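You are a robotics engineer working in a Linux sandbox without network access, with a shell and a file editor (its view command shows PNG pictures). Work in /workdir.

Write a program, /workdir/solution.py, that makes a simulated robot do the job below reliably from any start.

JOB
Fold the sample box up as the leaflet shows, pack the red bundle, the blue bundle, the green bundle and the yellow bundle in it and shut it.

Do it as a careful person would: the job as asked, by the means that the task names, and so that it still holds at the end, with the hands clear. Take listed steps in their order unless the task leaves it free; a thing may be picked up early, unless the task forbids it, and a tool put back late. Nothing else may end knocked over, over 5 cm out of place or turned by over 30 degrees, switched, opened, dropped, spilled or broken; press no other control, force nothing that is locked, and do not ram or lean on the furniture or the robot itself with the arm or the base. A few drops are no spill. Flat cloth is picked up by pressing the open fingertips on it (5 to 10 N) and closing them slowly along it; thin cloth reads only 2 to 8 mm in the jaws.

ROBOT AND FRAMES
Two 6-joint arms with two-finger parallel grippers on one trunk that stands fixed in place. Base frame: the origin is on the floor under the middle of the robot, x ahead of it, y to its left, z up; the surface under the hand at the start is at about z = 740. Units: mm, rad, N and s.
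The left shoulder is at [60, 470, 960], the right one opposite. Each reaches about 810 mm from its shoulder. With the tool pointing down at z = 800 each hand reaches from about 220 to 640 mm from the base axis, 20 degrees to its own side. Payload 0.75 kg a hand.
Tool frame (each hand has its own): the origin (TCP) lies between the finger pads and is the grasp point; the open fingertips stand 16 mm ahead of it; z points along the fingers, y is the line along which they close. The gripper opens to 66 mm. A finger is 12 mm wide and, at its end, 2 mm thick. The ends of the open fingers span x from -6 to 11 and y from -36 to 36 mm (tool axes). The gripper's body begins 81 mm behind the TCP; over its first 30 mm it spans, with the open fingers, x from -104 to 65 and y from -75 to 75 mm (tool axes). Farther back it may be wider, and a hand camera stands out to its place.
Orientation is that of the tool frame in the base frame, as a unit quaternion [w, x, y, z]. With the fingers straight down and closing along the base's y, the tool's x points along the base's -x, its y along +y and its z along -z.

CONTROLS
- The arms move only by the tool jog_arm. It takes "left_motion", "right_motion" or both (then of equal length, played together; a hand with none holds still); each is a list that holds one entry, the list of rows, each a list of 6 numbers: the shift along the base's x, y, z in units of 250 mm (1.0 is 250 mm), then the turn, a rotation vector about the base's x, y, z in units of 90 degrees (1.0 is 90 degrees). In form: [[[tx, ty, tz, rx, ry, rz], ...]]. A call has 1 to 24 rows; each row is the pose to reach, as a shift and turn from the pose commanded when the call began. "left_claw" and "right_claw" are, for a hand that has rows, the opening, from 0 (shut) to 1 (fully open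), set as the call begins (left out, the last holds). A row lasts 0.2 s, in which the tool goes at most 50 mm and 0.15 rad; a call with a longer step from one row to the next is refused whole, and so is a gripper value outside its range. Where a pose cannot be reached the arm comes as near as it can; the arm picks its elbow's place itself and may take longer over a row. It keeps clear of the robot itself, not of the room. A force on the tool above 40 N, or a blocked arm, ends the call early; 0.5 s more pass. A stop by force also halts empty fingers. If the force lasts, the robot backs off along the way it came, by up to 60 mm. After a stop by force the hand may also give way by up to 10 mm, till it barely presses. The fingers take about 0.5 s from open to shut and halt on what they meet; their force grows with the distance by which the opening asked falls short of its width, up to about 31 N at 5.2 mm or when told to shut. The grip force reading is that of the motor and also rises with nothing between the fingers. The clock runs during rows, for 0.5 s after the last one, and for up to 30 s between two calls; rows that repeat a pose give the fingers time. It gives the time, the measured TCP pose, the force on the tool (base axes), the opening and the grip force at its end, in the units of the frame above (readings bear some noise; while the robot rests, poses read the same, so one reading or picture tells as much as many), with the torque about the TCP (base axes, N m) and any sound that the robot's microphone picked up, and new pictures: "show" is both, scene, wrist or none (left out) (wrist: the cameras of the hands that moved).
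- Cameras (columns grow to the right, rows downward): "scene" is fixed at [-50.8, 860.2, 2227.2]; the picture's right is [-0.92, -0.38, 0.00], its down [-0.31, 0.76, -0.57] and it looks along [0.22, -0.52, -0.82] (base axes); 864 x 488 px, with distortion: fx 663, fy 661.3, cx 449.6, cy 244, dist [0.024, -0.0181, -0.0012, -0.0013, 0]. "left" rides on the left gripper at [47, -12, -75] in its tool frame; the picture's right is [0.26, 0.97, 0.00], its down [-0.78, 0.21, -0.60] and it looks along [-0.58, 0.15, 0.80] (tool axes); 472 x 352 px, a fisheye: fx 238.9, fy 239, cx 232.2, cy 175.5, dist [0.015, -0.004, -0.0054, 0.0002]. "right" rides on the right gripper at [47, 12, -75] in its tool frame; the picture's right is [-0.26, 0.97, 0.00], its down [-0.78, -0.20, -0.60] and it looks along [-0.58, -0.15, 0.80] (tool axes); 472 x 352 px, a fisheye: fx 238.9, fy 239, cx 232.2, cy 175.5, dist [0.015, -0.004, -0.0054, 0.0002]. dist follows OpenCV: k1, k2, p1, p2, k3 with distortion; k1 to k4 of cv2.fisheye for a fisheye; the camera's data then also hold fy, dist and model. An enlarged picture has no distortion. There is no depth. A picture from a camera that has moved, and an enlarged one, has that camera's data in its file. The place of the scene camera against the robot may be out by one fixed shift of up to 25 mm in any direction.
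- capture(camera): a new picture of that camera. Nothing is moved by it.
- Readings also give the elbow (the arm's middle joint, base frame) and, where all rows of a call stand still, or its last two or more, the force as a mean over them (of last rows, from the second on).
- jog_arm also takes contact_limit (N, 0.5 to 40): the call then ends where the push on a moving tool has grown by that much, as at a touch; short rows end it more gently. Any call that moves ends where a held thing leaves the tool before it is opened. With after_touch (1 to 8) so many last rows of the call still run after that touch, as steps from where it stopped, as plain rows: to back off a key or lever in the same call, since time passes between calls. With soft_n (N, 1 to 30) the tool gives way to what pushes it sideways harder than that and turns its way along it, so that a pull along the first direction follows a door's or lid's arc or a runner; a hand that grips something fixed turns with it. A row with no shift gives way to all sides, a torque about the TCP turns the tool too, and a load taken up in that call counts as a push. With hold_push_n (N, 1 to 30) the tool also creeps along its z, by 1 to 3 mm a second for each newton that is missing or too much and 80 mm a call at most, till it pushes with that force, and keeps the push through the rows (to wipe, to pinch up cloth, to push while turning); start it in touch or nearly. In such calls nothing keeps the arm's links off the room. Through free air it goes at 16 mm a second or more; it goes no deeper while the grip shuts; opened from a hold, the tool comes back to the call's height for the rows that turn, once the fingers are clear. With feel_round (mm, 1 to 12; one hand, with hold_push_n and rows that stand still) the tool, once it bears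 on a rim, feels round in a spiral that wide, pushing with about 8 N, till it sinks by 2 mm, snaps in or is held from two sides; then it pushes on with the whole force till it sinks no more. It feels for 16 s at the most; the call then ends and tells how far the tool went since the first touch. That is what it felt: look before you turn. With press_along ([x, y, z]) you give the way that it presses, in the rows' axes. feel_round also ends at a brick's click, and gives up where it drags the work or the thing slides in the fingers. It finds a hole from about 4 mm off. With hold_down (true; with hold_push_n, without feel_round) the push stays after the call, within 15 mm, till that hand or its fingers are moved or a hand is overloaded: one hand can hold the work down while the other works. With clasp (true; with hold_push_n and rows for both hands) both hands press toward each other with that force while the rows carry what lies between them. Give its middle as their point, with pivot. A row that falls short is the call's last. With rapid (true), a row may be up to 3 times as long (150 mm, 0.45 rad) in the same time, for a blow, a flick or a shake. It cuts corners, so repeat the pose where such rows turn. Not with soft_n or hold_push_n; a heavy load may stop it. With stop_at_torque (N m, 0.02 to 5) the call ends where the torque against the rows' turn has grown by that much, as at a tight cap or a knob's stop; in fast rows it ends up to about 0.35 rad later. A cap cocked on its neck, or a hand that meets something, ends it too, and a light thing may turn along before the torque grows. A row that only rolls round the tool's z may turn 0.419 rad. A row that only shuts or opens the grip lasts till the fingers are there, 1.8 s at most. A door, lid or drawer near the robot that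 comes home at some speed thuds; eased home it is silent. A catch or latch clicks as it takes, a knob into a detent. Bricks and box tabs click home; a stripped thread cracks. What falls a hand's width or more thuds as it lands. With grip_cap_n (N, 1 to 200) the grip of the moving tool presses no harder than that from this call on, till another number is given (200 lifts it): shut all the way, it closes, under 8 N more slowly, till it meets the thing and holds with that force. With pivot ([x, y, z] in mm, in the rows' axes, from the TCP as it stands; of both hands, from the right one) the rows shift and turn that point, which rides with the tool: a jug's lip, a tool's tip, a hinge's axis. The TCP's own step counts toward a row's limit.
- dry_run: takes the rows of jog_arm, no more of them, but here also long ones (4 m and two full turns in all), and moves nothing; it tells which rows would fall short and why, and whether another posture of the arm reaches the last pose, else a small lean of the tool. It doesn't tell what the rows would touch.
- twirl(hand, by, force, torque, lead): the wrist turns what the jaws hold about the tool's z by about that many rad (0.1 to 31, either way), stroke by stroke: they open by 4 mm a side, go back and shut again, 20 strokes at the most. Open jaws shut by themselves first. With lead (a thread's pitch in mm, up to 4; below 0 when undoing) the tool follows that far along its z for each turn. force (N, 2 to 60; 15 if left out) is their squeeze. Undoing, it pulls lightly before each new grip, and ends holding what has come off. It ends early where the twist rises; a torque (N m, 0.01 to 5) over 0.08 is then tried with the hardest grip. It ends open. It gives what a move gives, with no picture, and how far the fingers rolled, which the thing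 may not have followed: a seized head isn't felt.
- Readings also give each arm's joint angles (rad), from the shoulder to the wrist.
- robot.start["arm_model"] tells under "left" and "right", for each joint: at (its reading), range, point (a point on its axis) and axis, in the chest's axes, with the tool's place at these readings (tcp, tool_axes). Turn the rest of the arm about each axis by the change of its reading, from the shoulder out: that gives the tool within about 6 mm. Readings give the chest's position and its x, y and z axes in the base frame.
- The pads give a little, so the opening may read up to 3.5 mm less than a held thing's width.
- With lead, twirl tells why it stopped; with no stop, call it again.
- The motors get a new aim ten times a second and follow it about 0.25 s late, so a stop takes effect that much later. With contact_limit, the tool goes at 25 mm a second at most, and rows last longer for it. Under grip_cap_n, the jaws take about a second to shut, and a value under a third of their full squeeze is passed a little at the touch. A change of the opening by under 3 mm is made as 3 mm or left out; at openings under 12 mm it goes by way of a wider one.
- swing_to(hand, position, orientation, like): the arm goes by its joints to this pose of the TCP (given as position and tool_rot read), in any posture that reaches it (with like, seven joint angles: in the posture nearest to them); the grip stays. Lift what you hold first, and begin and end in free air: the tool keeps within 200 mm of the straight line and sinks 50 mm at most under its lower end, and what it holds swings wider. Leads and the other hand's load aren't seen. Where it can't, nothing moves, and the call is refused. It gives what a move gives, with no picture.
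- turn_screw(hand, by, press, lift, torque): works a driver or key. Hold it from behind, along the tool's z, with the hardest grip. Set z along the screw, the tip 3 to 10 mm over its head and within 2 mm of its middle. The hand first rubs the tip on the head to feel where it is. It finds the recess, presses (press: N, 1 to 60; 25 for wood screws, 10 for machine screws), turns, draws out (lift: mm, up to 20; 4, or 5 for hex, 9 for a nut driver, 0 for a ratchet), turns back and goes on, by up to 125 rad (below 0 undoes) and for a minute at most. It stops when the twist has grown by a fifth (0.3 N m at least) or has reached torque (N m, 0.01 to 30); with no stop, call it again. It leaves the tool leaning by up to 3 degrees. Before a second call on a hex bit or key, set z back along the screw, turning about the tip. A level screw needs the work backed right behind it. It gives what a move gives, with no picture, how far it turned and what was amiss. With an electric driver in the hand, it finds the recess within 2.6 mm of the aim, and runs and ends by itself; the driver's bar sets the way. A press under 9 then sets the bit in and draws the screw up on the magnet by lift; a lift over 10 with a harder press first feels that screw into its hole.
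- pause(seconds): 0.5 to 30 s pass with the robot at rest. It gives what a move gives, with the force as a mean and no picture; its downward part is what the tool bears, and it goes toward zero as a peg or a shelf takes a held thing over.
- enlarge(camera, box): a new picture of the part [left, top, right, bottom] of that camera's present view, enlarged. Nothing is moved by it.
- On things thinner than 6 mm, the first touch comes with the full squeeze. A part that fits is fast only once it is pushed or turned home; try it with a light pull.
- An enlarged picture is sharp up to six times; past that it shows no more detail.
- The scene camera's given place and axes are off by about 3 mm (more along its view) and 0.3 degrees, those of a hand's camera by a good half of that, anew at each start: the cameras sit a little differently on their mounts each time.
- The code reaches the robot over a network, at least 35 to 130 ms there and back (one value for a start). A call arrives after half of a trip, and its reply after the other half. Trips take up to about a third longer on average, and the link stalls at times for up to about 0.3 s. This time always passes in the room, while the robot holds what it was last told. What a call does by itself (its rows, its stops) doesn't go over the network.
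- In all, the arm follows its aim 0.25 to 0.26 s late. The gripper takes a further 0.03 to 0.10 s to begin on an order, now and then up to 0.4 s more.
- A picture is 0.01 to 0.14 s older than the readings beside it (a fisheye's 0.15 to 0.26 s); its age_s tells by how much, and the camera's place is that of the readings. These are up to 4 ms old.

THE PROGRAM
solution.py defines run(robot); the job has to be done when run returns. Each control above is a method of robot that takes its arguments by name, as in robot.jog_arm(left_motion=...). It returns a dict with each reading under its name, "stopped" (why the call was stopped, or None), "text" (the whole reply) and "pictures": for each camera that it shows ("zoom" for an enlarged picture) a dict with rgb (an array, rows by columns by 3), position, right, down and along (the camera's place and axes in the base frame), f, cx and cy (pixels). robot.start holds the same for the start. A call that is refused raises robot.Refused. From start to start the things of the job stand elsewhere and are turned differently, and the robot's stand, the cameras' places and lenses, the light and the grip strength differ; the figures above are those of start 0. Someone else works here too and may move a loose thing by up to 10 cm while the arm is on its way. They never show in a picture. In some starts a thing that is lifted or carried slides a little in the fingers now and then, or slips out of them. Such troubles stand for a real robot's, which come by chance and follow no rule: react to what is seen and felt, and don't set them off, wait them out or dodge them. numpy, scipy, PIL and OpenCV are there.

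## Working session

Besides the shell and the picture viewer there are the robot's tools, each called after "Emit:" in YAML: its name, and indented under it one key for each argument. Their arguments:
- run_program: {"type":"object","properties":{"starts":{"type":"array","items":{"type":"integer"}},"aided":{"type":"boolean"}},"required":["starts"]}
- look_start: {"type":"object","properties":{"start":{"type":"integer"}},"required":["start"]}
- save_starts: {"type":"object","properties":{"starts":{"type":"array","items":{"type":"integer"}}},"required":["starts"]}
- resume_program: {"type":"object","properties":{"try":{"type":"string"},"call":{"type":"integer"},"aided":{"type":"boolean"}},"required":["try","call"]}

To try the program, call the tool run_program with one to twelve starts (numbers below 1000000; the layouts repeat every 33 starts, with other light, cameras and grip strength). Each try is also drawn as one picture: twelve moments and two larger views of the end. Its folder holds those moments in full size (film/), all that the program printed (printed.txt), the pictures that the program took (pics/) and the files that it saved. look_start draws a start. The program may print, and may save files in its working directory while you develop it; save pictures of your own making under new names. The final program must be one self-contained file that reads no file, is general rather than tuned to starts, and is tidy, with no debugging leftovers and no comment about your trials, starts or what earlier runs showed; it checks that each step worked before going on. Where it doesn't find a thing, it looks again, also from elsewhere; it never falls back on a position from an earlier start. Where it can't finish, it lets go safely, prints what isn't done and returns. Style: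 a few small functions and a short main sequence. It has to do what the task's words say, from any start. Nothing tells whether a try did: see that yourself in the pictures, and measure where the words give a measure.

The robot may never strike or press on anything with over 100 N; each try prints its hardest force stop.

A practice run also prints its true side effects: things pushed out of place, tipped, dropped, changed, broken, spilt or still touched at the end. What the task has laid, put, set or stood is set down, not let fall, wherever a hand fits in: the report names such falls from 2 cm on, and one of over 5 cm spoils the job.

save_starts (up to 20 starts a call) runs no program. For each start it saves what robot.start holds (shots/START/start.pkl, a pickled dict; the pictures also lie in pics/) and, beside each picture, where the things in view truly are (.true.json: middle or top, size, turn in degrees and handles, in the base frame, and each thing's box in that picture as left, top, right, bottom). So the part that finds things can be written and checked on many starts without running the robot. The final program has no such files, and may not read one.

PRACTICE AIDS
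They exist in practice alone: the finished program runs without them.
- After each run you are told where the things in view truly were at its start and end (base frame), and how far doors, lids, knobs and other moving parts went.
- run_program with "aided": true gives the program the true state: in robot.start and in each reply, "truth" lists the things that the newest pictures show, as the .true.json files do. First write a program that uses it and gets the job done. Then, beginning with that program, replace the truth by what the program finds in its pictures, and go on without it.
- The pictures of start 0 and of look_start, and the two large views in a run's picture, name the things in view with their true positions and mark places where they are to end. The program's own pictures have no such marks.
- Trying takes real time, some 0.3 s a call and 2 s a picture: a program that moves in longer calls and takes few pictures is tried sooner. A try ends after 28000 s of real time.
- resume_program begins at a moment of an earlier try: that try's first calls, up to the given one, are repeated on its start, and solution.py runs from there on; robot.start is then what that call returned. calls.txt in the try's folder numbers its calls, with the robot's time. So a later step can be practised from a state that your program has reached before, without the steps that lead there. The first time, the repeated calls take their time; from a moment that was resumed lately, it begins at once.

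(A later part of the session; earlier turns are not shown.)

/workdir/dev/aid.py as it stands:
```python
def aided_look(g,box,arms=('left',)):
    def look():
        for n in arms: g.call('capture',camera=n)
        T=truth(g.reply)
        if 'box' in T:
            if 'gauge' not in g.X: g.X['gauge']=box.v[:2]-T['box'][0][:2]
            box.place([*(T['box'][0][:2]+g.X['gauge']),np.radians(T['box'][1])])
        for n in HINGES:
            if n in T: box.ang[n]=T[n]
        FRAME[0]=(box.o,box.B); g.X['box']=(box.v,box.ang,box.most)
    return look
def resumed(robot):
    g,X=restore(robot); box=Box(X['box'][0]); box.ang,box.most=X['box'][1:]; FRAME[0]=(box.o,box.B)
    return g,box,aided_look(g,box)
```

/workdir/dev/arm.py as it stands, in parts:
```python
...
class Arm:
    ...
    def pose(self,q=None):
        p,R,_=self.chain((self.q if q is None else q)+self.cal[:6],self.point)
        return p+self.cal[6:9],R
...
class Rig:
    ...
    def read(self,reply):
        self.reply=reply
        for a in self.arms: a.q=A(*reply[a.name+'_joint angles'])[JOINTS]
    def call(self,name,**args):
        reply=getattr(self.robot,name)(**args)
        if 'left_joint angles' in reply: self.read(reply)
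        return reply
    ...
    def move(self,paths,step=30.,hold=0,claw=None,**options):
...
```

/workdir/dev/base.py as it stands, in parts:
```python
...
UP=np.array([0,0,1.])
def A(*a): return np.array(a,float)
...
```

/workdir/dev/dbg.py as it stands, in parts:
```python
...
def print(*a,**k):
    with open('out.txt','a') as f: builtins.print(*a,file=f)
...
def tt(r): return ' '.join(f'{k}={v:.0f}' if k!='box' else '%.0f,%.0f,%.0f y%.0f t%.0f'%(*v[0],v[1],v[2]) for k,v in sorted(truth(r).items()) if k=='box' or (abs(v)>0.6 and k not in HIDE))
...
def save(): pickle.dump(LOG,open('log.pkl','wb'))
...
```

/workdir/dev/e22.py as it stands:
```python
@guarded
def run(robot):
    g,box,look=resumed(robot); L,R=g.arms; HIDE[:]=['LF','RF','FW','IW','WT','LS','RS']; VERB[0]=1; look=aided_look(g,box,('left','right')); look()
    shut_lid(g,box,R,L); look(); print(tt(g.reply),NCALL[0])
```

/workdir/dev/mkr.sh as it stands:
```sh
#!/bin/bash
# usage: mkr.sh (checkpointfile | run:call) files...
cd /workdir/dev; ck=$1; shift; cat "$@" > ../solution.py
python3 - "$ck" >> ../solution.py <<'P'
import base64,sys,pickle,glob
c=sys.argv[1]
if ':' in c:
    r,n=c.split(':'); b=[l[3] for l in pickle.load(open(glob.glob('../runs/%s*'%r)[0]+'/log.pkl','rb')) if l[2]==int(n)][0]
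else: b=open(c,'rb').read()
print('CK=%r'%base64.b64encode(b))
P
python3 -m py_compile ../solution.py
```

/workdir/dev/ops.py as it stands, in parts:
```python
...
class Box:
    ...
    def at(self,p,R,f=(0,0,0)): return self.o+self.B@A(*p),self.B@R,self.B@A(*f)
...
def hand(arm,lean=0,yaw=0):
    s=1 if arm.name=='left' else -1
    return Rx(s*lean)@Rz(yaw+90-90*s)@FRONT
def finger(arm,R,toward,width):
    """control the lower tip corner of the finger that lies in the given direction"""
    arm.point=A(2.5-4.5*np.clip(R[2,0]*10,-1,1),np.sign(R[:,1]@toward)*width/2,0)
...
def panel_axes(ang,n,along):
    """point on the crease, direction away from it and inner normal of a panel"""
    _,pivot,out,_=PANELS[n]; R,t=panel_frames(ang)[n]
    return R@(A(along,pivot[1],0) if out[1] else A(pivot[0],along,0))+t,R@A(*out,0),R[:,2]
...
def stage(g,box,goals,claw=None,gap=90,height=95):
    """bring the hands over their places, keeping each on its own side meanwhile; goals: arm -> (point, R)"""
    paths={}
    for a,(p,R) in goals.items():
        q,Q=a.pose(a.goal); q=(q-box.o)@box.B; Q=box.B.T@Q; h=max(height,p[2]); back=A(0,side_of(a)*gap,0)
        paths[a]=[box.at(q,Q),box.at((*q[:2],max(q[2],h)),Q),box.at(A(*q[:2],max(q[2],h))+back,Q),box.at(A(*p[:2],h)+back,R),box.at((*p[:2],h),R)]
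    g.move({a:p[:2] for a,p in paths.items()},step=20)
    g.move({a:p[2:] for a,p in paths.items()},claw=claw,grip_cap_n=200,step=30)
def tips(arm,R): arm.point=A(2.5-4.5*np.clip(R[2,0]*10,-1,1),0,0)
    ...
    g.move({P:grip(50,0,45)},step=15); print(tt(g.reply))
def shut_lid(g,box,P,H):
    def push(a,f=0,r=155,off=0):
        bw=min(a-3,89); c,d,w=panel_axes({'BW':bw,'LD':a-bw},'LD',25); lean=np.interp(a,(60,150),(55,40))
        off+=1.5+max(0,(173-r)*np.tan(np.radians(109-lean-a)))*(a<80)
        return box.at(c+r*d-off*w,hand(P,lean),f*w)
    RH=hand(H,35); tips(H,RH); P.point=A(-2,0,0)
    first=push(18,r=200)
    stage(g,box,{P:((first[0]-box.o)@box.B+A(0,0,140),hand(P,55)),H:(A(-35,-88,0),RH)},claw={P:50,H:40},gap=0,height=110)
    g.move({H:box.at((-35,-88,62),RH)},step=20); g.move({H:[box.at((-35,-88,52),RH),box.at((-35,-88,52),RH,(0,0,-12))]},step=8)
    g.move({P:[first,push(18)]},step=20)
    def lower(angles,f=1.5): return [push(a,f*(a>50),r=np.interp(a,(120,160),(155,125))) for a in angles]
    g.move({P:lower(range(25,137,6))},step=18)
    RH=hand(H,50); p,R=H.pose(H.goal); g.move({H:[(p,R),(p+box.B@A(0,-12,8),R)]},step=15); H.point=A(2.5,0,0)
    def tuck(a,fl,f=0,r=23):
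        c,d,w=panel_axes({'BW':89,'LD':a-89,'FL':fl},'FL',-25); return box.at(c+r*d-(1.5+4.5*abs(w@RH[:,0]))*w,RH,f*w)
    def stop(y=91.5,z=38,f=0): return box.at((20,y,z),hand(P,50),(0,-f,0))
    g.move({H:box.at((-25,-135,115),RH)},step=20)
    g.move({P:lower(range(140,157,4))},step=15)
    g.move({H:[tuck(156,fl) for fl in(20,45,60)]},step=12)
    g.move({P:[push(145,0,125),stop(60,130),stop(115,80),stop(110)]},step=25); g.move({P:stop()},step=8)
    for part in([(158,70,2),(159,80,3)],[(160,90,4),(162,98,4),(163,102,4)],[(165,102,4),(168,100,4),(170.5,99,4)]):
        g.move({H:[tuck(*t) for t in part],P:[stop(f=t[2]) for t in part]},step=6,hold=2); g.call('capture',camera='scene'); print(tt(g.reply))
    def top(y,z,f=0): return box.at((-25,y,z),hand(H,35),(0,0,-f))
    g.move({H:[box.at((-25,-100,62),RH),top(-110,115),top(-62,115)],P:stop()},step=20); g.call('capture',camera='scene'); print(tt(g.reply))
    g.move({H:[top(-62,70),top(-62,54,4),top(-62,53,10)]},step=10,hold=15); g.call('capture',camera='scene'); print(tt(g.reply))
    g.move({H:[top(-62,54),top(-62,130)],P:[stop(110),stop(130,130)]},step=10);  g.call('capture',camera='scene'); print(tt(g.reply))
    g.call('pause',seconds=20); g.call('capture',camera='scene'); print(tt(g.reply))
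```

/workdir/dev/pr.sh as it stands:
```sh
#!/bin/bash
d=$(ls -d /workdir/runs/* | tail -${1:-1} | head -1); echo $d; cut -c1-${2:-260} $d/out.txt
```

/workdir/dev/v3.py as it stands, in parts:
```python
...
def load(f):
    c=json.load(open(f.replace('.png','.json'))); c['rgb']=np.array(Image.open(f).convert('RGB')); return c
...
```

Emit:
resume_program:
  try: "053_start22"
  call: 419
  aided: true

```text
start 22: the program ran to its end; ended at 697 s after 7 calls; force stops 0; side effects: postbox back is still touched; picture: runs/054_start22/film.png
truly, at the start (base frame, mm): sample box middle [466.0, 52.0, 741.0], turned -178.0 degrees; bundle middle [358.0, 374.0, 752.0], turned 55.0 degrees; sample box inside top [466.0, 51.0, 743.0], turned -178.0 degrees; bundle middle [468.0, 373.0, 752.0], turned -111.0 degrees; bundle middle [384.0, -366.0, 752.0], turned 105.0 degrees; bundle middle [566.0, -363.0, 752.0], turned 108.0 degrees; sample box right lid wing middle [365.0, -183.0, 741.0], turned to 0.0 degrees (shut 90.0, open 0.0); sample box right back ear middle [350.0, -68.0, 741.0], turned to 0.0 degrees (shut 90.0, open 0.0); sample box right front ear middle [340.0, 165.0, 741.0], turned to -0.0 degrees (shut 90.0, open 0.0); sample box inner wall middle [458.0, 224.0, 741.0], turned to 0.0 degrees (shut 90.0, open 0.0); sample box wall top middle [460.0, 196.0, 741.0], turned to -0.0 degrees (shut 90.0, open 0.0); sample box front wall middle [461.0, 169.0, 741.0], turned to -0.0 degrees (shut 90.0, open 0.0); sample box lid middle [476.0, -175.0, 741.0], turned to 0.0 degrees (shut 90.0, open 0.0); sample box back wall middle [471.0, -64.0, 741.0], turned to -0.0 degrees (shut 90.0, open 0.0); sample box right side middle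 [345.0, 47.0, 741.0], turned to 0.0 degrees (shut 90.0, open 0.0); sample box lid flap middle [480.0, -281.0, 741.0], turned to 0.0 degrees (shut 90.0, open 0.0)
truly, at the end (base frame, mm): sample box middle [400.0, 58.0, 742.0], turned -179.0 degrees; bundle middle [358.0, 374.0, 752.0], turned 55.0 degrees; bundle middle [468.0, 373.0, 752.0], turned -111.0 degrees; bundle middle [384.0, -366.0, 752.0], turned 105.0 degrees; bundle middle [566.0, -363.0, 752.0], turned 108.0 degrees; sample box back wall middle [401.0, -48.0, 761.0], turned to 52.2 degrees (shut 90.0, open 0.0); sample box wall top middle [399.0, 147.0, 791.0], turned to 90.5 degrees (shut 90.0, open 0.0); sample box right back ear middle [332.0, -31.0, 766.0], turned to 88.9 degrees (shut 90.0, open 0.0); sample box lid middle [401.0, -66.0, 867.0], turned to 36.2 degrees (shut 90.0, open 0.0); sample box front wall middle [399.0, 150.0, 766.0], turned to 89.4 degrees (shut 90.0, open 0.0); sample box left back ear middle [469.0, -30.0, 766.0], turned to 87.8 degrees (shut 90.0, open 0.0); sample box right lid wing middle [308.0, -47.0, 871.0], turned to 88.7 degrees (shut 90.0, open 0.0); sample box left side middle [496.0, 59.0, 766.0], turned to 90.8 degrees (shut 90.0, open 0.0); sample box left lid wing middle [491.0, -46.0, 871.0], turned to 95.8 degrees (shut 90.0, open 0.0); sample box right side middle [303.0, 58.0, 766.0], turned to 90.6 degrees (shut 90.0, open 0.0); sample box lid flap middle [401.0, -50.0, 962.0], turned to 66.2 degrees (shut 90.0, open 0.0)
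truly, parts that move: sample box right lid wing turns from 90 (shut) to 0 (open) degrees: 0 at the start, 0 to 88.7 on the way, 88.7 at the end; sample box right back ear turns from 90 (shut) to 0 (open) degrees: 0 at the start, 0 to 90 on the way, 88.9 at the end; sample box right front ear turns from 90 (shut) to 0 (open) degrees: -0 at the start, -0 to -0 on the way, -0 at the end; sample box inner wall turns from 90 (shut) to 0 (open) degrees: 0 at the start, 0 to 88.7 on the way, 88.7 at the end; sample box wall top turns from 90 (shut) to 0 (open) degrees: -0 at the start, -0 to 90.5 on the way, 90.5 at the end; sample box front wall turns from 90 (shut) to 0 (open) degrees: -0 at the start, -0 to 89.7 on the way, 89.4 at the end; sample box lid turns from 90 (shut) to 0 (open) degrees: 0 at the start, -0.8 to 69.6 on the way, 36.2 at the end; sample box back wall turns from 90 (shut) to 0 (open) degrees: -0 at the start, -0 to 90.5 on the way, 52.2 at the end
```

```bash
cd /workdir/dev; ./pr.sh; cat > sheet.py <<'E'
import sys,glob
from PIL import Image
d=sorted(glob.glob('/workdir/runs/*'))[-int(sys.argv[4]) if len(sys.argv)>4 else -1]
fs=sorted(glob.glob(d+'/pics/*'+sys.argv[1]+'.png'),key=lambda f:int(f.split('/')[-1].split('_')[0]))
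fs=eval('fs['+sys.argv[2]+']'); n=int(sys.argv[3]); ims=[Image.open(f) for f in fs]; w=1280//n; h=w*ims[0].size[1]//ims[0].size[0]
S=Image.new('RGB',(w*n,h*((len(ims)+n-1)//n)))
for i,im in enumerate(ims): S.paste(im.resize((w,h)),(i%n*w,i//n*h))
S.save('/tmp/a.png'); print([f.split('/')[-1] for f in fs])
E
python3 sheet.py left -6: 3
```

```text
/workdir/runs/054_start22
422 l -24.1,-85.2,101.0 e 0.9,0.2,-3.2 F 6,-5,3 w40  r 18.7,92.4,36.4 e -1.3,0.9,-1.6 F 6,6,3 w50   | BW=90 FL=70 LD=67 400,30,741 y180 t0
423 l -24.8,-84.1,97.1 e 0.2,0.5,-2.2 F 3,-3,5 w40  r 18.6,92.5,36.3 e -1.4,1.0,-1.7 F 5,6,4 w50   | BW=90 FL=76 LD=68 400,30,741 y180 t0
424 l -24.3,-83.6,94.1 e 0.6,0.0,-2.4 F 9,-9,5 w40  r 18.6,92.5,36.3 e -1.4,1.0,-1.7 F 6,6,4 w50   | BW=90 FL=81 LD=69 400,30,741 y180 t0
425 l -24.7,-82.4,92.6 e 0.3,0.4,-1.3 F 7,-7,6 w40  r 17.7,93.1,36.3 e -2.3,1.6,-1.7 F 5,6,4 w50   | BW=90 FL=86 LD=70 400,30,741 y180 t0
426 l -16.5,-71.5,86.9 e 8.5,9.4,-2.2 F 8,-5,4 w40  r 18.7,92.6,36.1 e -1.3,1.1,-1.9 F 5,4,3 w50   | BW=55 FL=67 LD=38 400,56,742 y-179 t0
wall 34 calls 426
['489_left.png', '491_left.png', '492_left.png', '493_left.png', '494_left.png', '495_left.png']
```

View /tmp/a.png

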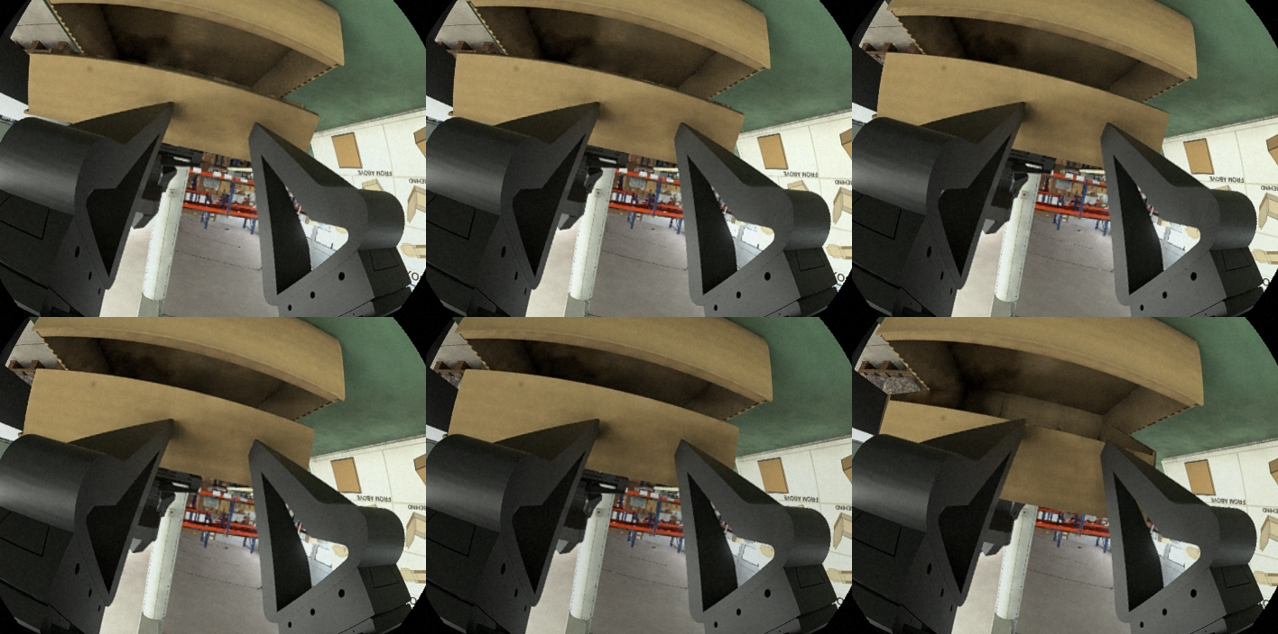

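```bash
cd /workdir/dev; python3 - <<'E'
s=open('ops.py').read()
s=s[:s.index("    RH=hand(H,50); p,R=H.pose(H.goal)")]
s+='''    RH=hand(H,48,90); p,R=H.pose(H.goal); g.move({H:[(p,R),(p+box.B@A(0,-12,8),R)]},step=15); finger(H,RH,-UP,30); H.point[0]=2.5
    def tuck(y,z,f=0,down=0): return box.at((0,y,z),RH,(0,f,-down))
    def stop(y=91.5,z=42,f=0): return box.at((20,y,z),hand(P,50),(0,-f,0))
    g.move({H:[box.at((-35,-150,110),R),tuck(-130,135)]},step=20,claw={H:30})
    g.move({P:lower(range(140,161,4))},step=15)
    g.move({H:[tuck(-95,112),tuck(-86,96)]},step=12); g.call('capture',camera='scene'); print(tt(g.reply))
    g.move({P:[push(145,0,125),stop(60,130),stop(115,80),stop(110)]},step=25); g.move({P:stop()},step=8)
    for t in((-85,88,1.5),(-83,80,2),(-80,75,2.5),(-78,71,3),(-78,65,3,1),(-78,58,3,1)):
        g.move({H:tuck(*t),P:stop()},step=6,hold=1)
    def top(y,z,f=0): return box.at((0,y,z),RH,(0,0,-f))
    g.move({H:[top(-95,62),top(-110,85),top(-100,110),top(-62,110)],P:stop()},step=20); g.call('capture',camera='scene'); print(tt(g.reply))
    g.move({H:[top(-62,70),top(-62,54,4),top(-62,53,10)]},step=10,hold=15); g.call('capture',camera='scene'); print(tt(g.reply))
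    g.move({H:[top(-62,54),top(-62,130)],P:[stop(110),stop(130,130)]},step=10);  g.call('capture',camera='scene'); print(tt(g.reply))
    g.call('pause',seconds=20); g.call('capture',camera='scene'); print(tt(g.reply))
'''
open('ops.py','w').write(s)
E
./mkr.sh 052:404 base.py model.py fit0.py arm.py dbg.py cal0.py ops.py aid.py e22.py
```

```text
(no output)
```

Emit:
resume_program:
  try: "052_start22"
  call: 404
  aided: true

```text
start 22: the program ran to its end; ended at 744 s after 34 calls; force stops 0; side effects: none; picture: runs/055_start22/film.png
truly, at the start (base frame, mm): sample box middle [466.0, 52.0, 741.0], turned -178.0 degrees; bundle middle [358.0, 374.0, 752.0], turned 55.0 degrees; sample box inside top [466.0, 51.0, 743.0], turned -178.0 degrees; bundle middle [468.0, 373.0, 752.0], turned -111.0 degrees; bundle middle [384.0, -366.0, 752.0], turned 105.0 degrees; bundle middle [566.0, -363.0, 752.0], turned 108.0 degrees; sample box right lid wing middle [365.0, -183.0, 741.0], turned to 0.0 degrees (shut 90.0, open 0.0); sample box right back ear middle [350.0, -68.0, 741.0], turned to 0.0 degrees (shut 90.0, open 0.0); sample box right front ear middle [340.0, 165.0, 741.0], turned to -0.0 degrees (shut 90.0, open 0.0); sample box inner wall middle [458.0, 224.0, 741.0], turned to 0.0 degrees (shut 90.0, open 0.0); sample box wall top middle [460.0, 196.0, 741.0], turned to -0.0 degrees (shut 90.0, open 0.0); sample box front wall middle [461.0, 169.0, 741.0], turned to -0.0 degrees (shut 90.0, open 0.0); sample box lid middle [476.0, -175.0, 741.0], turned to 0.0 degrees (shut 90.0, open 0.0); sample box back wall middle [471.0, -64.0, 741.0], turned to -0.0 degrees (shut 90.0, open 0.0); sample box right side middle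 [345.0, 47.0, 741.0], turned to 0.0 degrees (shut 90.0, open 0.0); sample box lid flap middle [480.0, -281.0, 741.0], turned to 0.0 degrees (shut 90.0, open 0.0)
truly, at the end (base frame, mm): sample box middle [439.0, 59.0, 741.0], turned 176.0 degrees; bundle middle [358.0, 374.0, 752.0], turned 55.0 degrees; sample box inside top [439.0, 58.0, 743.0], turned 176.0 degrees; bundle middle [468.0, 373.0, 752.0], turned -111.0 degrees; bundle middle [384.0, -366.0, 752.0], turned 105.0 degrees; bundle middle [566.0, -363.0, 752.0], turned 108.0 degrees; sample box lid middle [431.0, -65.0, 865.0], turned to 40.3 degrees (shut 90.0, open 0.0); sample box right lid wing middle [340.0, -39.0, 869.0], turned to 88.6 degrees (shut 90.0, open 0.0); sample box lid flap middle [432.0, -47.0, 961.0], turned to 64.4 degrees (shut 90.0, open 0.0); sample box wall top middle [445.0, 148.0, 791.0], turned to 90.5 degrees (shut 90.0, open 0.0); sample box right back ear middle [365.0, -25.0, 766.0], turned to 88.8 degrees (shut 90.0, open 0.0); sample box right side middle [343.0, 66.0, 766.0], turned to 90.6 degrees (shut 90.0, open 0.0); sample box back wall middle [432.0, -48.0, 760.0], turned to 49.4 degrees (shut 90.0, open 0.0); sample box inner wall middle [445.0, 144.0, 766.0], turned to 88.7 degrees (shut 90.0, open 0.0); sample box right front ear middle [378.0, 152.0, 766.0], turned to 89.6 degrees (shut 90.0, open 0.0); sample box front wall middle [445.0, 151.0, 766.0], turned to 89.4 degrees (shut 90.0, open 0.0)
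truly, parts that move: sample box right lid wing turns from 90 (shut) to 0 (open) degrees: 0 at the start, 0 to 88.7 on the way, 88.6 at the end; sample box right back ear turns from 90 (shut) to 0 (open) degrees: 0 at the start, 0 to 90 on the way, 88.8 at the end; sample box right front ear turns from 90 (shut) to 0 (open) degrees: -0 at the start, -0 to 89.6 on the way, 89.6 at the end; sample box inner wall turns from 90 (shut) to 0 (open) degrees: 0 at the start, 0 to 88.7 on the way, 88.7 at the end; sample box wall top turns from 90 (shut) to 0 (open) degrees: -0 at the start, -0 to 90.5 on the way, 90.5 at the end; sample box front wall turns from 90 (shut) to 0 (open) degrees: -0 at the start, -0 to 89.7 on the way, 89.4 at the end; sample box lid turns from 90 (shut) to 0 (open) degrees: 0 at the start, -0.8 to 76.2 on the way, 40.3 at the end; sample box back wall turns from 90 (shut) to 0 (open) degrees: -0 at the start, -0 to 90.5 on the way, 49.4 at the end
```

```bash
cd /workdir/dev; ./pr.sh | tail -n +8
```

```text
413 r 25.4,-7.1,157.3 e 0.4,-1.6,-0.4 F 6,9,1 w50   | BW=90 FL=64 LD=42 LW=96 RB=90 RW=89 400,29,741 y180 t0
414 l -33.1,-99.9,55.8 e 1.9,0.1,-4.2 F -11,7,-5 w40   | BW=90 FL=64 LD=42 LW=96 RB=90 RW=89 400,29,741 y180 t0
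415 l -41.2,-136.1,95.0 e -41.2,-6.1,-40.0 F 8,-11,2 w30   | BW=90 FL=84 LD=47 LW=96 RB=90 RW=89 421,9,741 y176 t0
416 l -15.7,-138.0,124.0 e -15.7,-8.0,-11.0 F -9,9,-3 w30   | BW=90 FL=65 LD=49 LW=96 RB=90 RW=89 426,1,741 y175 t0
417 l 0.6,-129.4,135.8 e 0.6,0.6,0.8 F 9,-2,2 w30   | BW=90 FL=65 LD=49 LW=96 RB=90 RW=89 426,1,741 y175 t0
418 r 27.0,-24.4,90.5 e 2.0,0.1,-4.2 F 5,6,4 w50   | BW=90 FL=65 LD=76 LW=96 RB=90 RW=89 425,0,741 y175 t0
419 l -0.1,-86.0,95.8 e -0.1,0.0,-0.2 F 8,-5,3 w30   | BW=90 FL=65 LD=76 LW=96 RB=90 RW=89 425,0,741 y175 t0
BW=90 FL=65 LD=76 LW=96 RB=90 RW=89 425,0,741 y175 t0
421 r 7.8,97.6,77.5 e -12.2,-12.4,35.5 F 12,11,31 w49   | BW=71 FL=65 LB=89 LD=58 RB=89 RW=89 438,14,741 y176 t0
422 r 17.3,90.1,42.5 e -2.7,-1.4,0.5 F 3,3,3 w50   | BW=56 LB=88 LD=42 LW=95 RB=89 RW=89 439,58,741 y176 t0
423 l 0.7,-80.5,89.3 e 0.7,4.5,1.3 F 4,-3,3 w30  r 17.3,90.1,42.5 e -2.7,-1.4,0.5 F 3,4,4 w50   | BW=55 LB=88 LD=41 LW=95 RB=89 RW=89 439,59,741 y176 t0
424 l 2.3,-79.1,80.6 e 2.3,4.0,0.6 F 7,-5,4 w30  r 17.3,90.1,42.5 e -2.7,-1.4,0.5 F 3,3,3 w50   | BW=55 LB=88 LD=41 LW=95 RB=89 RW=89 439,59,741 y176 t0
425 l 4.5,-74.7,75.9 e 4.5,5.3,0.9 F 7,-6,4 w30  r 17.3,90.1,42.5 e -2.7,-1.4,0.5 F 2,4,3 w50   | BW=55 LB=88 LD=41 RB=89 RW=89 439,59,741 y176 t0
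426 l 4.8,-70.8,71.9 e 4.8,7.2,0.9 F 7,-4,3 w30  r 17.3,90.1,42.5 e -2.7,-1.4,0.5 F 3,3,3 w50   | BW=55 LB=88 LD=41 RB=89 RW=89 439,59,741 y176 t0
427 l 5.7,-70.6,64.8 e 5.7,7.4,-0.2 F 4,-4,3 w30  r 17.6,90.3,41.5 e -2.4,-1.2,-0.5 F 3,3,2 w50   | BW=55 LB=88 LD=41 RB=89 RW=89 439,59,741 y176 t0
428 l 5.3,-70.8,57.7 e 5.3,7.2,-0.3 F 4,-3,5 w30  r 17.6,90.3,41.5 e -2.4,-1.2,-0.5 F 3,2,2 w50   | BW=55 LB=88 LD=41 RB=89 RW=89 439,59,741 y176 t0
429 l 1.5,-62.1,109.8 e 1.5,-0.1,-0.2 F 9,-6,2 w30  r 18.4,89.7,41.5 e -1.6,-1.8,-0.5 F 3,3,2 w50   | BW=55 FL=64 LB=88 LD=41 RB=89 RW=89 439,59,742 y176 t0
BW=55 FL=64 LB=88 LD=41 RB=89 RW=89 439,59,742 y176 t0
431 l 6.6,-68.7,34.1 e 6.6,-6.7,-18.9 F -2,1,4 w30   | BW=54 LB=88 LD=41 RB=89 RW=89 439,59,741 y176 t0
BW=54 LB=88 LD=41 RB=89 RW=89 439,59,741 y176 t0
433 l 0.5,-61.2,127.6 e 0.5,0.8,-2.4 F 0,-0,-7 w30  r 22.3,131.0,126.6 e 2.3,1.0,-3.4 F -5,-4,-6 w50   | BW=49 FL=64 LD=40 LW=95 RB=89 RW=89 439,59,741 y176 t0
BW=49 FL=64 LD=40 LW=95 RB=89 RW=89 439,59,741 y176 t0
BW=49 FL=64 LD=40 LW=95 RB=89 RW=89 439,59,741 y176 t0
BW=49 FL=64 LD=40 LW=95 RB=89 RW=89 439,59,741 y176 t0 438
wall 68 calls 438
```

```bash
cd /workdir/dev; python3 - <<'E'
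s=open('ops.py').read()
s=s[:s.index("def shut_lid")]
s+='''def shut_lid(g,box,P,H):
    def push(a,f=0,r=None):
        bw=min(a-3,89); c,d,w=panel_axes({'BW':bw,'LD':a-bw},'LD',0); lean=np.interp(a,(60,150),(55,40)); r=r or np.interp(a,(120,160),(155,125))
        off=1.5+max(0,(173-r)*np.tan(np.radians(109-lean-a)))*(a<80)
        return box.at(c+r*d-off*w,hand(P,lean),f*w*(a>50))
    def tuck(y,z,f=0,down=0): return box.at((0,y,z),RH,(0,f,-down))
    def stop(y=91.5,z=42): return box.at((0,y,z),hand(P,50))
    RH=hand(H,48,90); finger(H,RH,-UP,30); H.point[0]=2.5; P.point=A(-2,0,0)
    first=push(18,r=200)
    stage(g,box,{P:((first[0]-box.o)@box.B+A(0,0,140),hand(P,55)),H:(A(0,-85,0),RH)},claw={P:50,H:30},gap=0,height=110)
    g.move({H:tuck(-85,62)},step=20); g.move({H:[tuck(-85,52),tuck(-85,52,0,12)]},step=8)
    g.move({P:[first,push(18)]},step=20)
    g.move({P:[push(a,1.5) for a in range(25,131,7)]},step=18)
    g.move({H:[tuck(-85,54),tuck(-100,62),tuck(-140,110)]},step=20)
    g.move({P:[push(a,1.5) for a in range(135,161,5)]},step=15)
    g.move({H:[tuck(-100,108),tuck(-86,96)]},step=12); g.call('capture',camera='scene'); print(tt(g.reply))
    g.move({P:[push(145,0,125),stop(60,130),stop(115,80),stop(110)]},step=25); g.move({P:stop()},step=8)
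    for t in((-85,88,1.5),(-83,80,2),(-80,75,2.5),(-78,71,3),(-78,65,3,1),(-78,58,3,1)):
        g.move({H:tuck(*t),P:stop()},step=6,hold=1)
    g.move({H:[tuck(-95,62),tuck(-110,85),tuck(-100,110),tuck(-62,110)],P:stop()},step=20); g.call('capture',camera='scene'); print(tt(g.reply))
    g.move({H:[tuck(-62,70),tuck(-62,54,0,4),tuck(-62,53,0,10)]},step=10,hold=15); g.call('capture',camera='scene'); print(tt(g.reply))
    g.move({H:[tuck(-62,54),tuck(-62,130)],P:[stop(110),stop(130,130)]},step=10);  g.call('capture',camera='scene'); print(tt(g.reply))
    g.call('pause',seconds=20); g.call('capture',camera='scene'); print(tt(g.reply))
'''
open('ops.py','w').write(s)
E
./mkr.sh 052:404 base.py model.py fit0.py arm.py dbg.py cal0.py ops.py aid.py e22.py
```

```text
(no output)
```

Emit:
resume_program:
  try: "052_start22"
  call: 404
  aided: true

```text
start 22: the program ran to its end; ended at 732 s after 31 calls; force stops 0; side effects: none; picture: runs/056_start22/film.png
truly, at the start (base frame, mm): sample box middle [466.0, 52.0, 741.0], turned -178.0 degrees; bundle middle [358.0, 374.0, 752.0], turned 55.0 degrees; sample box inside top [466.0, 51.0, 743.0], turned -178.0 degrees; bundle middle [468.0, 373.0, 752.0], turned -111.0 degrees; bundle middle [384.0, -366.0, 752.0], turned 105.0 degrees; bundle middle [566.0, -363.0, 752.0], turned 108.0 degrees; sample box right lid wing middle [365.0, -183.0, 741.0], turned to 0.0 degrees (shut 90.0, open 0.0); sample box right back ear middle [350.0, -68.0, 741.0], turned to 0.0 degrees (shut 90.0, open 0.0); sample box right front ear middle [340.0, 165.0, 741.0], turned to -0.0 degrees (shut 90.0, open 0.0); sample box inner wall middle [458.0, 224.0, 741.0], turned to 0.0 degrees (shut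 90.0, open 0.0); sample box wall top middle [460.0, 196.0, 741.0], turned to -0.0 degrees (shut 90.0, open 0.0); sample box front wall middle [461.0, 169.0, 741.0], turned to -0.0 degrees (shut 90.0, open 0.0); sample box lid middle [476.0, -175.0, 741.0], turned to 0.0 degrees (shut 90.0, open 0.0); sample box back wall middle [471.0, -64.0, 741.0], turned to -0.0 degrees (shut 90.0, open 0.0); sample box right side middle [345.0, 47.0, 741.0], turned to 0.0 degrees (shut 90.0, open 0.0); sample box lid flap middle [480.0, -281.0, 741.0], turned to 0.0 degrees (shut 90.0, open 0.0)
truly, at the end (base frame, mm): sample box middle [407.0, 62.0, 741.0], turned -179.0 degrees; bundle middle [358.0, 374.0, 752.0], turned 55.0 degrees; sample box inside top [407.0, 60.0, 743.0], turned -179.0 degrees; bundle middle [468.0, 373.0, 752.0], turned -111.0 degrees; bundle middle [384.0, -366.0, 752.0], turned 105.0 degrees; bundle middle [566.0, -363.0, 752.0], turned 108.0 degrees; sample box lid middle [409.0, -82.0, 862.0], turned to 29.9 degrees (shut 90.0, open 0.0); sample box lid flap middle [409.0, -86.0, 958.0], turned to 65.0 degrees (shut 90.0, open 0.0); sample box right lid wing middle [316.0, -66.0, 869.0], turned to 88.7 degrees (shut 90.0, open 0.0); sample box left lid wing middle [499.0, -63.0, 869.0], turned to 95.7 degrees (shut 90.0, open 0.0); sample box wall top middle [406.0, 151.0, 791.0], turned to 86.8 degrees (shut 90.0, open 0.0); sample box back wall middle [409.0, -46.0, 760.0], turned to 47.1 degrees (shut 90.0, open 0.0); sample box inner wall middle [406.0, 147.0, 767.0], turned to 92.4 degrees (shut 90.0, open 0.0); sample box front wall middle [406.0, 154.0, 766.0], turned to 89.4 degrees (shut 90.0, open 0.0); sample box right back ear middle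 [340.0, -28.0, 766.0], turned to 88.8 degrees (shut 90.0, open 0.0); sample box right side middle [311.0, 61.0, 766.0], turned to 90.6 degrees (shut 90.0, open 0.0)
truly, parts that move: sample box right lid wing turns from 90 (shut) to 0 (open) degrees: 0 at the start, 0 to 88.7 on the way, 88.7 at the end; sample box right back ear turns from 90 (shut) to 0 (open) degrees: 0 at the start, 0 to 92.6 on the way, 88.8 at the end; sample box right front ear turns from 90 (shut) to 0 (open) degrees: -0 at the start, -0 to -0 on the way, -0 at the end; sample box inner wall turns from 90 (shut) to 0 (open) degrees: 0 at the start, 0 to 93.1 on the way, 92.4 at the end; sample box wall top turns from 90 (shut) to 0 (open) degrees: -0 at the start, -0 to 94.9 on the way, 86.8 at the end; sample box front wall turns from 90 (shut) to 0 (open) degrees: -0 at the start, -0 to 90.7 on the way, 89.4 at the end; sample box lid turns from 90 (shut) to 0 (open) degrees: 0 at the start, -0.8 to 61.7 on the way, 29.9 at the end; sample box back wall turns from 90 (shut) to 0 (open) degrees: -0 at the start, -0 to 90.7 on the way, 47.1 at the end
```

```bash
cd /workdir/dev; ./pr.sh | tail -n +4
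```

```text
409 l 1.2,-85.6,61.3 e 1.2,-0.6,-0.7 F -3,1,2 w30   | BW=34 FL=64 LB=87 LD=-1 LW=96 RB=89 400,29,741 y180 t0
410 l 1.0,-85.8,49.8 e 1.0,-0.8,-2.2 F -3,1,18 w28   | BW=34 FL=64 LB=87 LD=-1 LW=96 RB=89 400,29,741 y180 t0
411 r 0.7,290.4,47.1 e 0.7,-0.4,-1.1 F 5,1,4 w50   | FL=64 LB=87 LD=-1 LW=96 RB=89 RW=89 400,29,741 y180 t0
412 r 0.6,61.0,201.2 e 0.6,62.2,36.8 F 7,8,0 w50   | BW=90 FL=64 LB=90 LD=12 LW=96 RW=89 400,29,742 y180 t0
413 r 1.1,-3.4,163.6 e 1.1,-2.2,-0.8 F 7,9,1 w50   | BW=90 FL=64 LD=40 LW=96 RB=90 RW=89 400,29,741 y180 t0
414 l 0.7,-141.7,106.9 e 0.7,-1.7,-3.1 F -10,5,-7 w30   | BW=90 FL=64 LD=33 LW=96 RB=90 RW=89 400,100,779 y180 t14
415 r -1.2,-24.1,99.4 e -1.2,0.4,4.7 F 5,7,8 w50   | BW=90 FL=64 LB=90 LD=62 LW=96 RB=90 RW=89 400,109,772 y180 t19
416 l -24.1,-124.3,85.8 e -24.1,-38.3,-10.2 F 11,-27,4 w30   | BW=91 FL=80 LB=92 LD=59 LW=96 RB=92 RW=89 428,81,760 y-178 t12
BW=91 FL=80 LB=92 LD=59 LW=96 RB=92 RW=89 428,81,760 y-178 t12
418 r 1.2,111.9,41.6 e 1.2,1.9,-0.4 F 6,5,4 w50   | BW=58 LB=88 LD=38 LW=96 RB=88 RW=89 401,45,765 y178 t14
419 r -4.9,96.3,43.0 e -4.9,4.8,1.0 F 8,9,6 w50   | BW=76 LB=89 LD=30 LW=96 RB=89 RW=89 402,46,765 y178 t15
420 l -4.1,-85.9,91.4 e -4.1,-0.9,3.4 F 3,-8,7 w30  r -6.3,95.7,43.8 e -6.3,4.2,1.8 F 5,9,8 w50   | BW=78 LB=89 LD=30 LW=96 RB=89 RW=89 404,45,763 y178 t14
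421 l -5.6,-87.5,82.2 e -5.6,-4.5,2.2 F 8,-12,8 w31  r -9.3,94.9,45.7 e -9.3,3.4,3.7 F 2,7,7 w50   | BW=80 LB=89 LD=30 LW=96 RB=89 RW=89 405,43,758 y179 t10
422 l -6.0,-87.1,74.7 e -6.0,-7.1,-0.3 F 9,-14,7 w31  r -10.5,94.1,47.2 e -10.5,2.6,5.2 F 2,6,8 w50   | BW=83 LB=89 LD=30 LW=96 RB=89 RW=89 406,40,754 y179 t8
423 l -6.6,-84.7,71.7 e -6.7,-6.6,0.8 F 9,-15,7 w31  r -11.3,93.5,47.9 e -11.3,2.0,5.9 F 1,5,8 w50   | BW=87 LB=90 LD=30 LW=96 RB=89 RW=89 407,36,752 y179 t7
424 l -6.3,-82.9,64.4 e -6.3,-4.9,-0.6 F 9,-11,5 w30  r -11.3,93.5,47.9 e -11.3,2.0,5.9 F 1,4,8 w50   | BW=90 LB=90 LD=30 LW=96 RB=90 RW=89 407,32,748 y179 t4
425 l -4.1,-81.8,56.7 e -4.1,-3.8,-1.3 F 6,-10,5 w31  r -9.4,95.7,42.5 e -9.4,4.2,0.5 F -2,4,3 w50   | BW=90 LB=90 LD=30 LW=96 RB=90 404,28,744 y179 t2
426 l -10.6,-74.7,110.2 e -10.6,-12.7,0.2 F 12,-16,6 w30  r -10.4,96.5,42.8 e -10.4,5.0,0.8 F -1,5,4 w50   | BW=82 LB=89 LD=31 LW=96 RB=89 RW=89 411,43,773 y179 t20
BW=82 LB=89 LD=31 LW=96 RB=89 RW=89 411,43,773 y179 t20
428 l 7.9,-68.3,33.7 e 7.9,-6.3,-19.3 F -1,1,5 w30   | BW=53 LB=88 LD=30 RB=89 RW=89 407,62,741 y-179 t0
BW=53 LB=88 LD=30 RB=89 RW=89 407,62,741 y-179 t0
430 l 1.3,-62.0,128.0 e 1.3,-0.0,-2.0 F 1,0,-6 w30  r 1.4,129.9,128.1 e 1.4,-0.1,-1.9 F -7,-5,-5 w50   | BW=47 FL=65 LD=30 LW=96 RB=89 RW=89 407,62,741 y-179 t0
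BW=47 FL=65 LD=30 LW=96 RB=89 RW=89 407,62,741 y-179 t0
BW=47 FL=65 LD=30 LW=96 RB=89 RW=89 407,62,741 y-179 t0
BW=47 FL=65 LD=30 LW=96 RB=89 RW=89 407,62,741 y-179 t0 435
wall 56 calls 435
```

```bash
cd /workdir/dev; python3 - <<'E'
s=open('ops.py').read()
s=s.replace("RH=hand(H,48,90); finger(H,RH,-UP,30); H.point[0]=2.5; P.point=A(-2,0,0)","RH=hand(H,35); tips(H,RH); P.point=A(-2,0,0)")
s=s.replace("H:(A(0,-85,0),RH)},claw={P:50,H:30}","H:(A(-35,-88,0),RH)},claw={P:50,H:40}")
s=s.replace("g.move({H:tuck(-85,62)},step=20); g.move({H:[tuck(-85,52),tuck(-85,52,0,12)]},step=8)","g.move({H:box.at((-35,-88,62),RH)},step=20); g.move({H:[box.at((-35,-88,52),RH),box.at((-35,-88,52),RH,(0,0,-10))]},step=8)")
s=s.replace("g.move({H:[tuck(-85,54),tuck(-100,62),tuck(-140,110)]},step=20)","""g.move({H:[box.at(p,RH) for p in((-35,-88,54),(-35,-100,62),(-20,-150,100))]},step=20)
    RH=hand(H,48,90); finger(H,RH,-UP,30); H.point[0]=2.5; g.move({H:tuck(-140,115)},claw={H:30})""")
s=s.replace("'LD':a-bw},'LD',0); lean","'LD':a-bw},'LD',15); lean")
open('ops.py','w').write(s)
E
./mkr.sh 052:404 base.py model.py fit0.py arm.py dbg.py cal0.py ops.py aid.py e22.py
```

```text
(no output)
```

Emit:
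resume_program:
  try: "052_start22"
  call: 404
  aided: true

```text
start 22: the program ran to its end; ended at 736 s after 32 calls; force stops 0; side effects: none; picture: runs/057_start22/film.png
truly, at the start (base frame, mm): sample box middle [466.0, 52.0, 741.0], turned -178.0 degrees; bundle middle [358.0, 374.0, 752.0], turned 55.0 degrees; sample box inside top [466.0, 51.0, 743.0], turned -178.0 degrees; bundle middle [468.0, 373.0, 752.0], turned -111.0 degrees; bundle middle [384.0, -366.0, 752.0], turned 105.0 degrees; bundle middle [566.0, -363.0, 752.0], turned 108.0 degrees; sample box right lid wing middle [365.0, -183.0, 741.0], turned to 0.0 degrees (shut 90.0, open 0.0); sample box right back ear middle [350.0, -68.0, 741.0], turned to 0.0 degrees (shut 90.0, open 0.0); sample box right front ear middle [340.0, 165.0, 741.0], turned to -0.0 degrees (shut 90.0, open 0.0); sample box inner wall middle [458.0, 224.0, 741.0], turned to 0.0 degrees (shut 90.0, open 0.0); sample box wall top middle [460.0, 196.0, 741.0], turned to -0.0 degrees (shut 90.0, open 0.0); sample box front wall middle [461.0, 169.0, 741.0], turned to -0.0 degrees (shut 90.0, open 0.0); sample box lid middle [476.0, -175.0, 741.0], turned to 0.0 degrees (shut 90.0, open 0.0); sample box back wall middle [471.0, -64.0, 741.0], turned to -0.0 degrees (shut 90.0, open 0.0); sample box right side middle [345.0, 47.0, 741.0], turned to 0.0 degrees (shut 90.0, open 0.0); sample box lid flap middle [480.0, -281.0, 741.0], turned to 0.0 degrees (shut 90.0, open 0.0)
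truly, at the end (base frame, mm): sample box middle [397.0, 33.0, 742.0], turned -179.0 degrees; bundle middle [358.0, 374.0, 752.0], turned 55.0 degrees; sample box inside top [397.0, 31.0, 743.0], turned -179.0 degrees; bundle middle [468.0, 373.0, 752.0], turned -111.0 degrees; bundle middle [384.0, -366.0, 752.0], turned 105.0 degrees; bundle middle [566.0, -363.0, 752.0], turned 108.0 degrees; sample box wall top middle [396.0, 121.0, 791.0], turned to 90.4 degrees (shut 90.0, open 0.0); sample box back wall middle [399.0, -60.0, 766.0], turned to 87.6 degrees (shut 90.0, open 0.0); sample box lid middle [397.0, 25.0, 787.0], turned to 94.6 degrees (shut 90.0, open 0.0); sample box inner wall middle [396.0, 117.0, 766.0], turned to 88.7 degrees (shut 90.0, open 0.0); sample box lid flap middle [396.0, 113.0, 764.0], turned to 85.1 degrees (shut 90.0, open 0.0); sample box front wall middle [396.0, 124.0, 766.0], turned to 89.4 degrees (shut 90.0, open 0.0); sample box left side middle [493.0, 34.0, 766.0], turned to 90.8 degrees (shut 90.0, open 0.0); sample box right lid wing middle [305.0, 26.0, 768.0], turned to 88.7 degrees (shut 90.0, open 0.0); sample box right side middle [301.0, 31.0, 766.0], turned to 90.6 degrees (shut 90.0, open 0.0); leaflet middle [793.0, 9.0, 873.0], turned -89.0 degrees
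truly, parts that move: sample box right lid wing turns from 90 (shut) to 0 (open) degrees: 0 at the start, 0 to 88.7 on the way, 88.7 at the end; sample box right back ear turns from 90 (shut) to 0 (open) degrees: 0 at the start, 0 to 90 on the way, 89.5 at the end; sample box right front ear turns from 90 (shut) to 0 (open) degrees: -0 at the start, -0 to -0 on the way, -0 at the end; sample box inner wall turns from 90 (shut) to 0 (open) degrees: 0 at the start, 0 to 88.7 on the way, 88.7 at the end; sample box wall top turns from 90 (shut) to 0 (open) degrees: -0 at the start, -0 to 90.5 on the way, 90.4 at the end; sample box front wall turns from 90 (shut) to 0 (open) degrees: -0 at the start, -0 to 89.7 on the way, 89.4 at the end; sample box lid turns from 90 (shut) to 0 (open) degrees: 0 at the start, -0.8 to 94.6 on the way, 94.6 at the end; sample box back wall turns from 90 (shut) to 0 (open) degrees: -0 at the start, -0 to 90.5 on the way, 87.6 at the end
```

```bash
cd /workdir/dev; ./pr.sh | tail -n +7
```

```text
412 r 15.9,60.2,200.6 e 0.9,61.4,36.2 F 4,5,1 w50   | BW=90 FL=64 LB=90 LD=12 LW=96 RW=89 400,29,742 y180 t0
413 r 15.7,-3.7,163.6 e 0.7,-2.5,-0.8 F 6,8,2 w50   | BW=90 FL=64 LD=40 LW=96 RB=90 RW=89 400,29,742 y180 t0
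414 l -19.2,-149.7,98.6 e 0.8,0.3,-1.4 F -9,6,-5 w40   | BW=90 FL=64 LD=39 LW=96 RB=90 RW=89 400,31,742 y180 t0
415 l -0.4,-140.2,114.3 e -0.4,-0.2,-0.7 F -10,4,-5 w30   | BW=90 FL=64 LD=39 LW=96 RB=90 RW=89 400,32,742 y180 t0
416 r 17.5,-25.4,94.0 e 2.5,-0.9,-0.7 F 3,3,3 w50   | BW=90 FL=64 LD=71 LW=96 RB=90 RW=89 400,32,741 y180 t0
417 l -0.9,-86.4,95.0 e -0.9,-0.4,-1.0 F 10,-7,4 w30   | BW=90 FL=64 LD=72 LW=96 RB=90 RW=89 400,32,741 y180 t0
BW=90 FL=64 LD=72 LW=96 RB=90 RW=89 400,32,741 y180 t0
419 r -0.3,111.4,40.5 e -0.3,1.4,-1.5 F 6,5,5 w50   | BW=90 FL=64 LB=90 LD=71 LW=96 RB=90 RW=89 400,31,741 y180 t0
420 r -0.7,92.3,40.7 e -0.7,0.8,-1.3 F 7,7,4 w50   | BW=90 FL=64 LB=90 LD=71 LW=96 RB=90 RW=89 400,31,741 y180 t0
421 l -2.8,-84.0,89.2 e -2.8,1.0,1.2 F 5,-6,5 w30  r -2.0,92.7,40.7 e -2.0,1.2,-1.3 F 7,6,5 w50   | BW=90 FL=72 LB=90 LD=73 LW=96 RB=90 RW=89 401,30,741 y-180 t0
422 l -2.4,-83.2,80.7 e -2.4,-0.2,0.7 F 4,-8,4 w30  r -2.4,93.0,40.7 e -2.4,1.5,-1.3 F 6,7,4 w50   | BW=89 FL=78 LB=90 LD=77 LW=96 RB=90 RW=89 402,30,741 y-180 t0
423 l -2.0,-80.9,75.1 e -2.0,-0.9,0.1 F 7,-9,5 w30  r -4.6,95.2,40.5 e -4.6,3.7,-1.5 F 5,7,4 w50   | BW=87 FL=87 LB=89 LD=80 LW=96 RB=89 RW=89 402,30,741 y-179 t0
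424 l -2.0,-78.8,72.1 e -2.0,-0.7,1.1 F 7,-10,5 w30  r -4.3,95.4,39.5 e -4.3,3.9,-2.5 F 5,7,3 w50   | BW=87 FL=96 LB=89 LD=80 LW=96 RB=89 RW=89 402,30,741 y-179 t0
425 l -1.0,-77.2,64.8 e -1.0,0.8,-0.2 F 4,-6,5 w30  r -4.3,95.4,39.5 e -4.3,3.9,-2.5 F 4,7,4 w50   | BW=86 FL=102 LB=89 LD=80 LW=96 RB=89 RW=89 402,30,741 y-179 t0
426 l 0.1,-77.2,56.6 e 0.1,0.8,-1.4 F 7,-8,4 w29  r -4.6,95.2,39.8 e -4.6,3.7,-2.2 F 5,6,4 w50   | BW=86 FL=104 LB=89 LD=83 LW=96 RB=89 RW=89 400,30,741 y-179 t0
427 l 0.8,-62.3,108.8 e 0.8,-0.3,-1.2 F 7,-6,2 w29  r -1.8,92.8,39.8 e -1.8,1.3,-2.2 F 5,4,2 w50   | BW=86 FL=91 LB=89 LD=83 LW=96 RB=89 RW=89 398,33,742 y-179 t0
BW=86 FL=91 LB=89 LD=83 LW=96 RB=89 RW=89 398,33,742 y-179 t0
429 l 2.5,-65.2,45.8 e 2.5,-3.2,-7.2 F 1,-1,11 w29   | BW=88 FL=85 LB=90 LD=95 LW=95 RB=90 398,33,741 y-179 t0
BW=88 FL=85 LB=90 LD=95 LW=95 RB=90 398,33,741 y-179 t0
431 l 1.9,-62.5,128.2 e 1.9,-0.5,-1.8 F 0,-1,-7 w31  r 1.2,130.1,127.2 e 1.2,0.1,-2.8 F -8,-6,-6 w50   | BW=88 FL=85 LB=90 LD=95 LW=95 RB=90 397,33,742 y-179 t0
BW=88 FL=85 LB=90 LD=95 LW=95 RB=90 397,33,742 y-179 t0
BW=88 FL=85 LB=90 LD=95 LW=95 RB=90 397,33,742 y-179 t0
BW=88 FL=85 LB=90 LD=95 LW=95 RB=90 397,33,742 y-179 t0 436
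wall 72 calls 436
```

```bash
cd /workdir/dev; ls ../shots/0 ../shots/0/pics; python3 - <<'E'
import json,glob
d=json.load(open(glob.glob('../shots/0/pics/*scene.true.json')[0]))
print(type(d), d.keys() if isinstance(d,dict) else len(d))
T=d if isinstance(d,list) else d['things']
for t in T:
    if not t['name'].startswith('sample box '): print(t)
c=json.load(open(glob.glob('../shots/0/pics/*scene.json')[0])); print(c)
import pickle
S=pickle.load(open('../shots/0/start.pkl','rb')); print({k:(v if k!='rgb' else 0) for k,v in S['pictures']['scene'].items()})
E
```

```text
../shots/0:
pics
start.pkl

../shots/0/pics:
000_left.json
000_left.png
000_left.true.json
000_right.json
000_right.png
000_right.true.json
000_scene.json
000_scene.png
000_scene.true.json
<class 'dict'> dict_keys(['time_s', 'things'])
{'name': 'sample box', 'centre': [393.0, -12.0, 741.0], 'size': [193.0, 183.0, 3.0], 'yaw': -179.0, 'tilt': 0, 'foot_top_z': [740.0, 743.0], 'box': [379, 221, 460, 295]}
{'name': 'bundle', 'centre': [324.0, 312.0, 752.0], 'size': [73.0, 45.0, 25.0], 'yaw': -68.0, 'tilt': 0, 'foot_top_z': [740.0, 765.0], 'box': [388, 354, 409, 384]}
{'name': 'bundle', 'centre': [404.0, 286.0, 752.0], 'size': [73.0, 45.0, 25.0], 'yaw': 99.0, 'tilt': 0, 'foot_top_z': [740.0, 765.0], 'box': [360, 333, 387, 364]}
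{'name': 'bundle', 'centre': [435.0, -564.0, 752.0], 'size': [73.0, 45.0, 25.0], 'yaw': 33.0, 'tilt': 0, 'foot_top_z': [740.0, 765.0]}
{'name': 'bundle', 'centre': [312.0, -465.0, 752.0], 'size': [73.0, 45.0, 25.0], 'yaw': -85.0, 'tilt': 0, 'foot_top_z': [740.0, 765.0], 'box': [502, 136, 522, 158]}
{'position': [-50.8, 860.2, 2227.2], 'right': [-0.9247, -0.3807, 0.0], 'down': [-0.3136, 0.7618, -0.5668], 'along': [0.2158, -0.5242, -0.8238], 'f': 663.0, 'cx': 449.6, 'cy': 244.0, 'fy': 661.3, 'dist': [0.024, -0.0181, -0.0012, -0.0013, 0], 'model': 'radial', 'age_s': 0.029}
{'position': array([ -50.8,  860.2, 2227.2]), 'right': array([-0.9247, -0.3807,  0.    ]), 'down': array([-0.3136,  0.7618, -0.5668]), 'along': array([ 0.2158, -0.5242, -0.8238]), 'f': 663.0, 'cx': 449.6, 'cy': 244.0, 'fy': 661.3, 'dist': array([ 0.024 , -0.0181, -0.0012, -0.0013,  0.    ]), 'model': 'radial', 'age_s': 0.029, 'rgb': 0}
```

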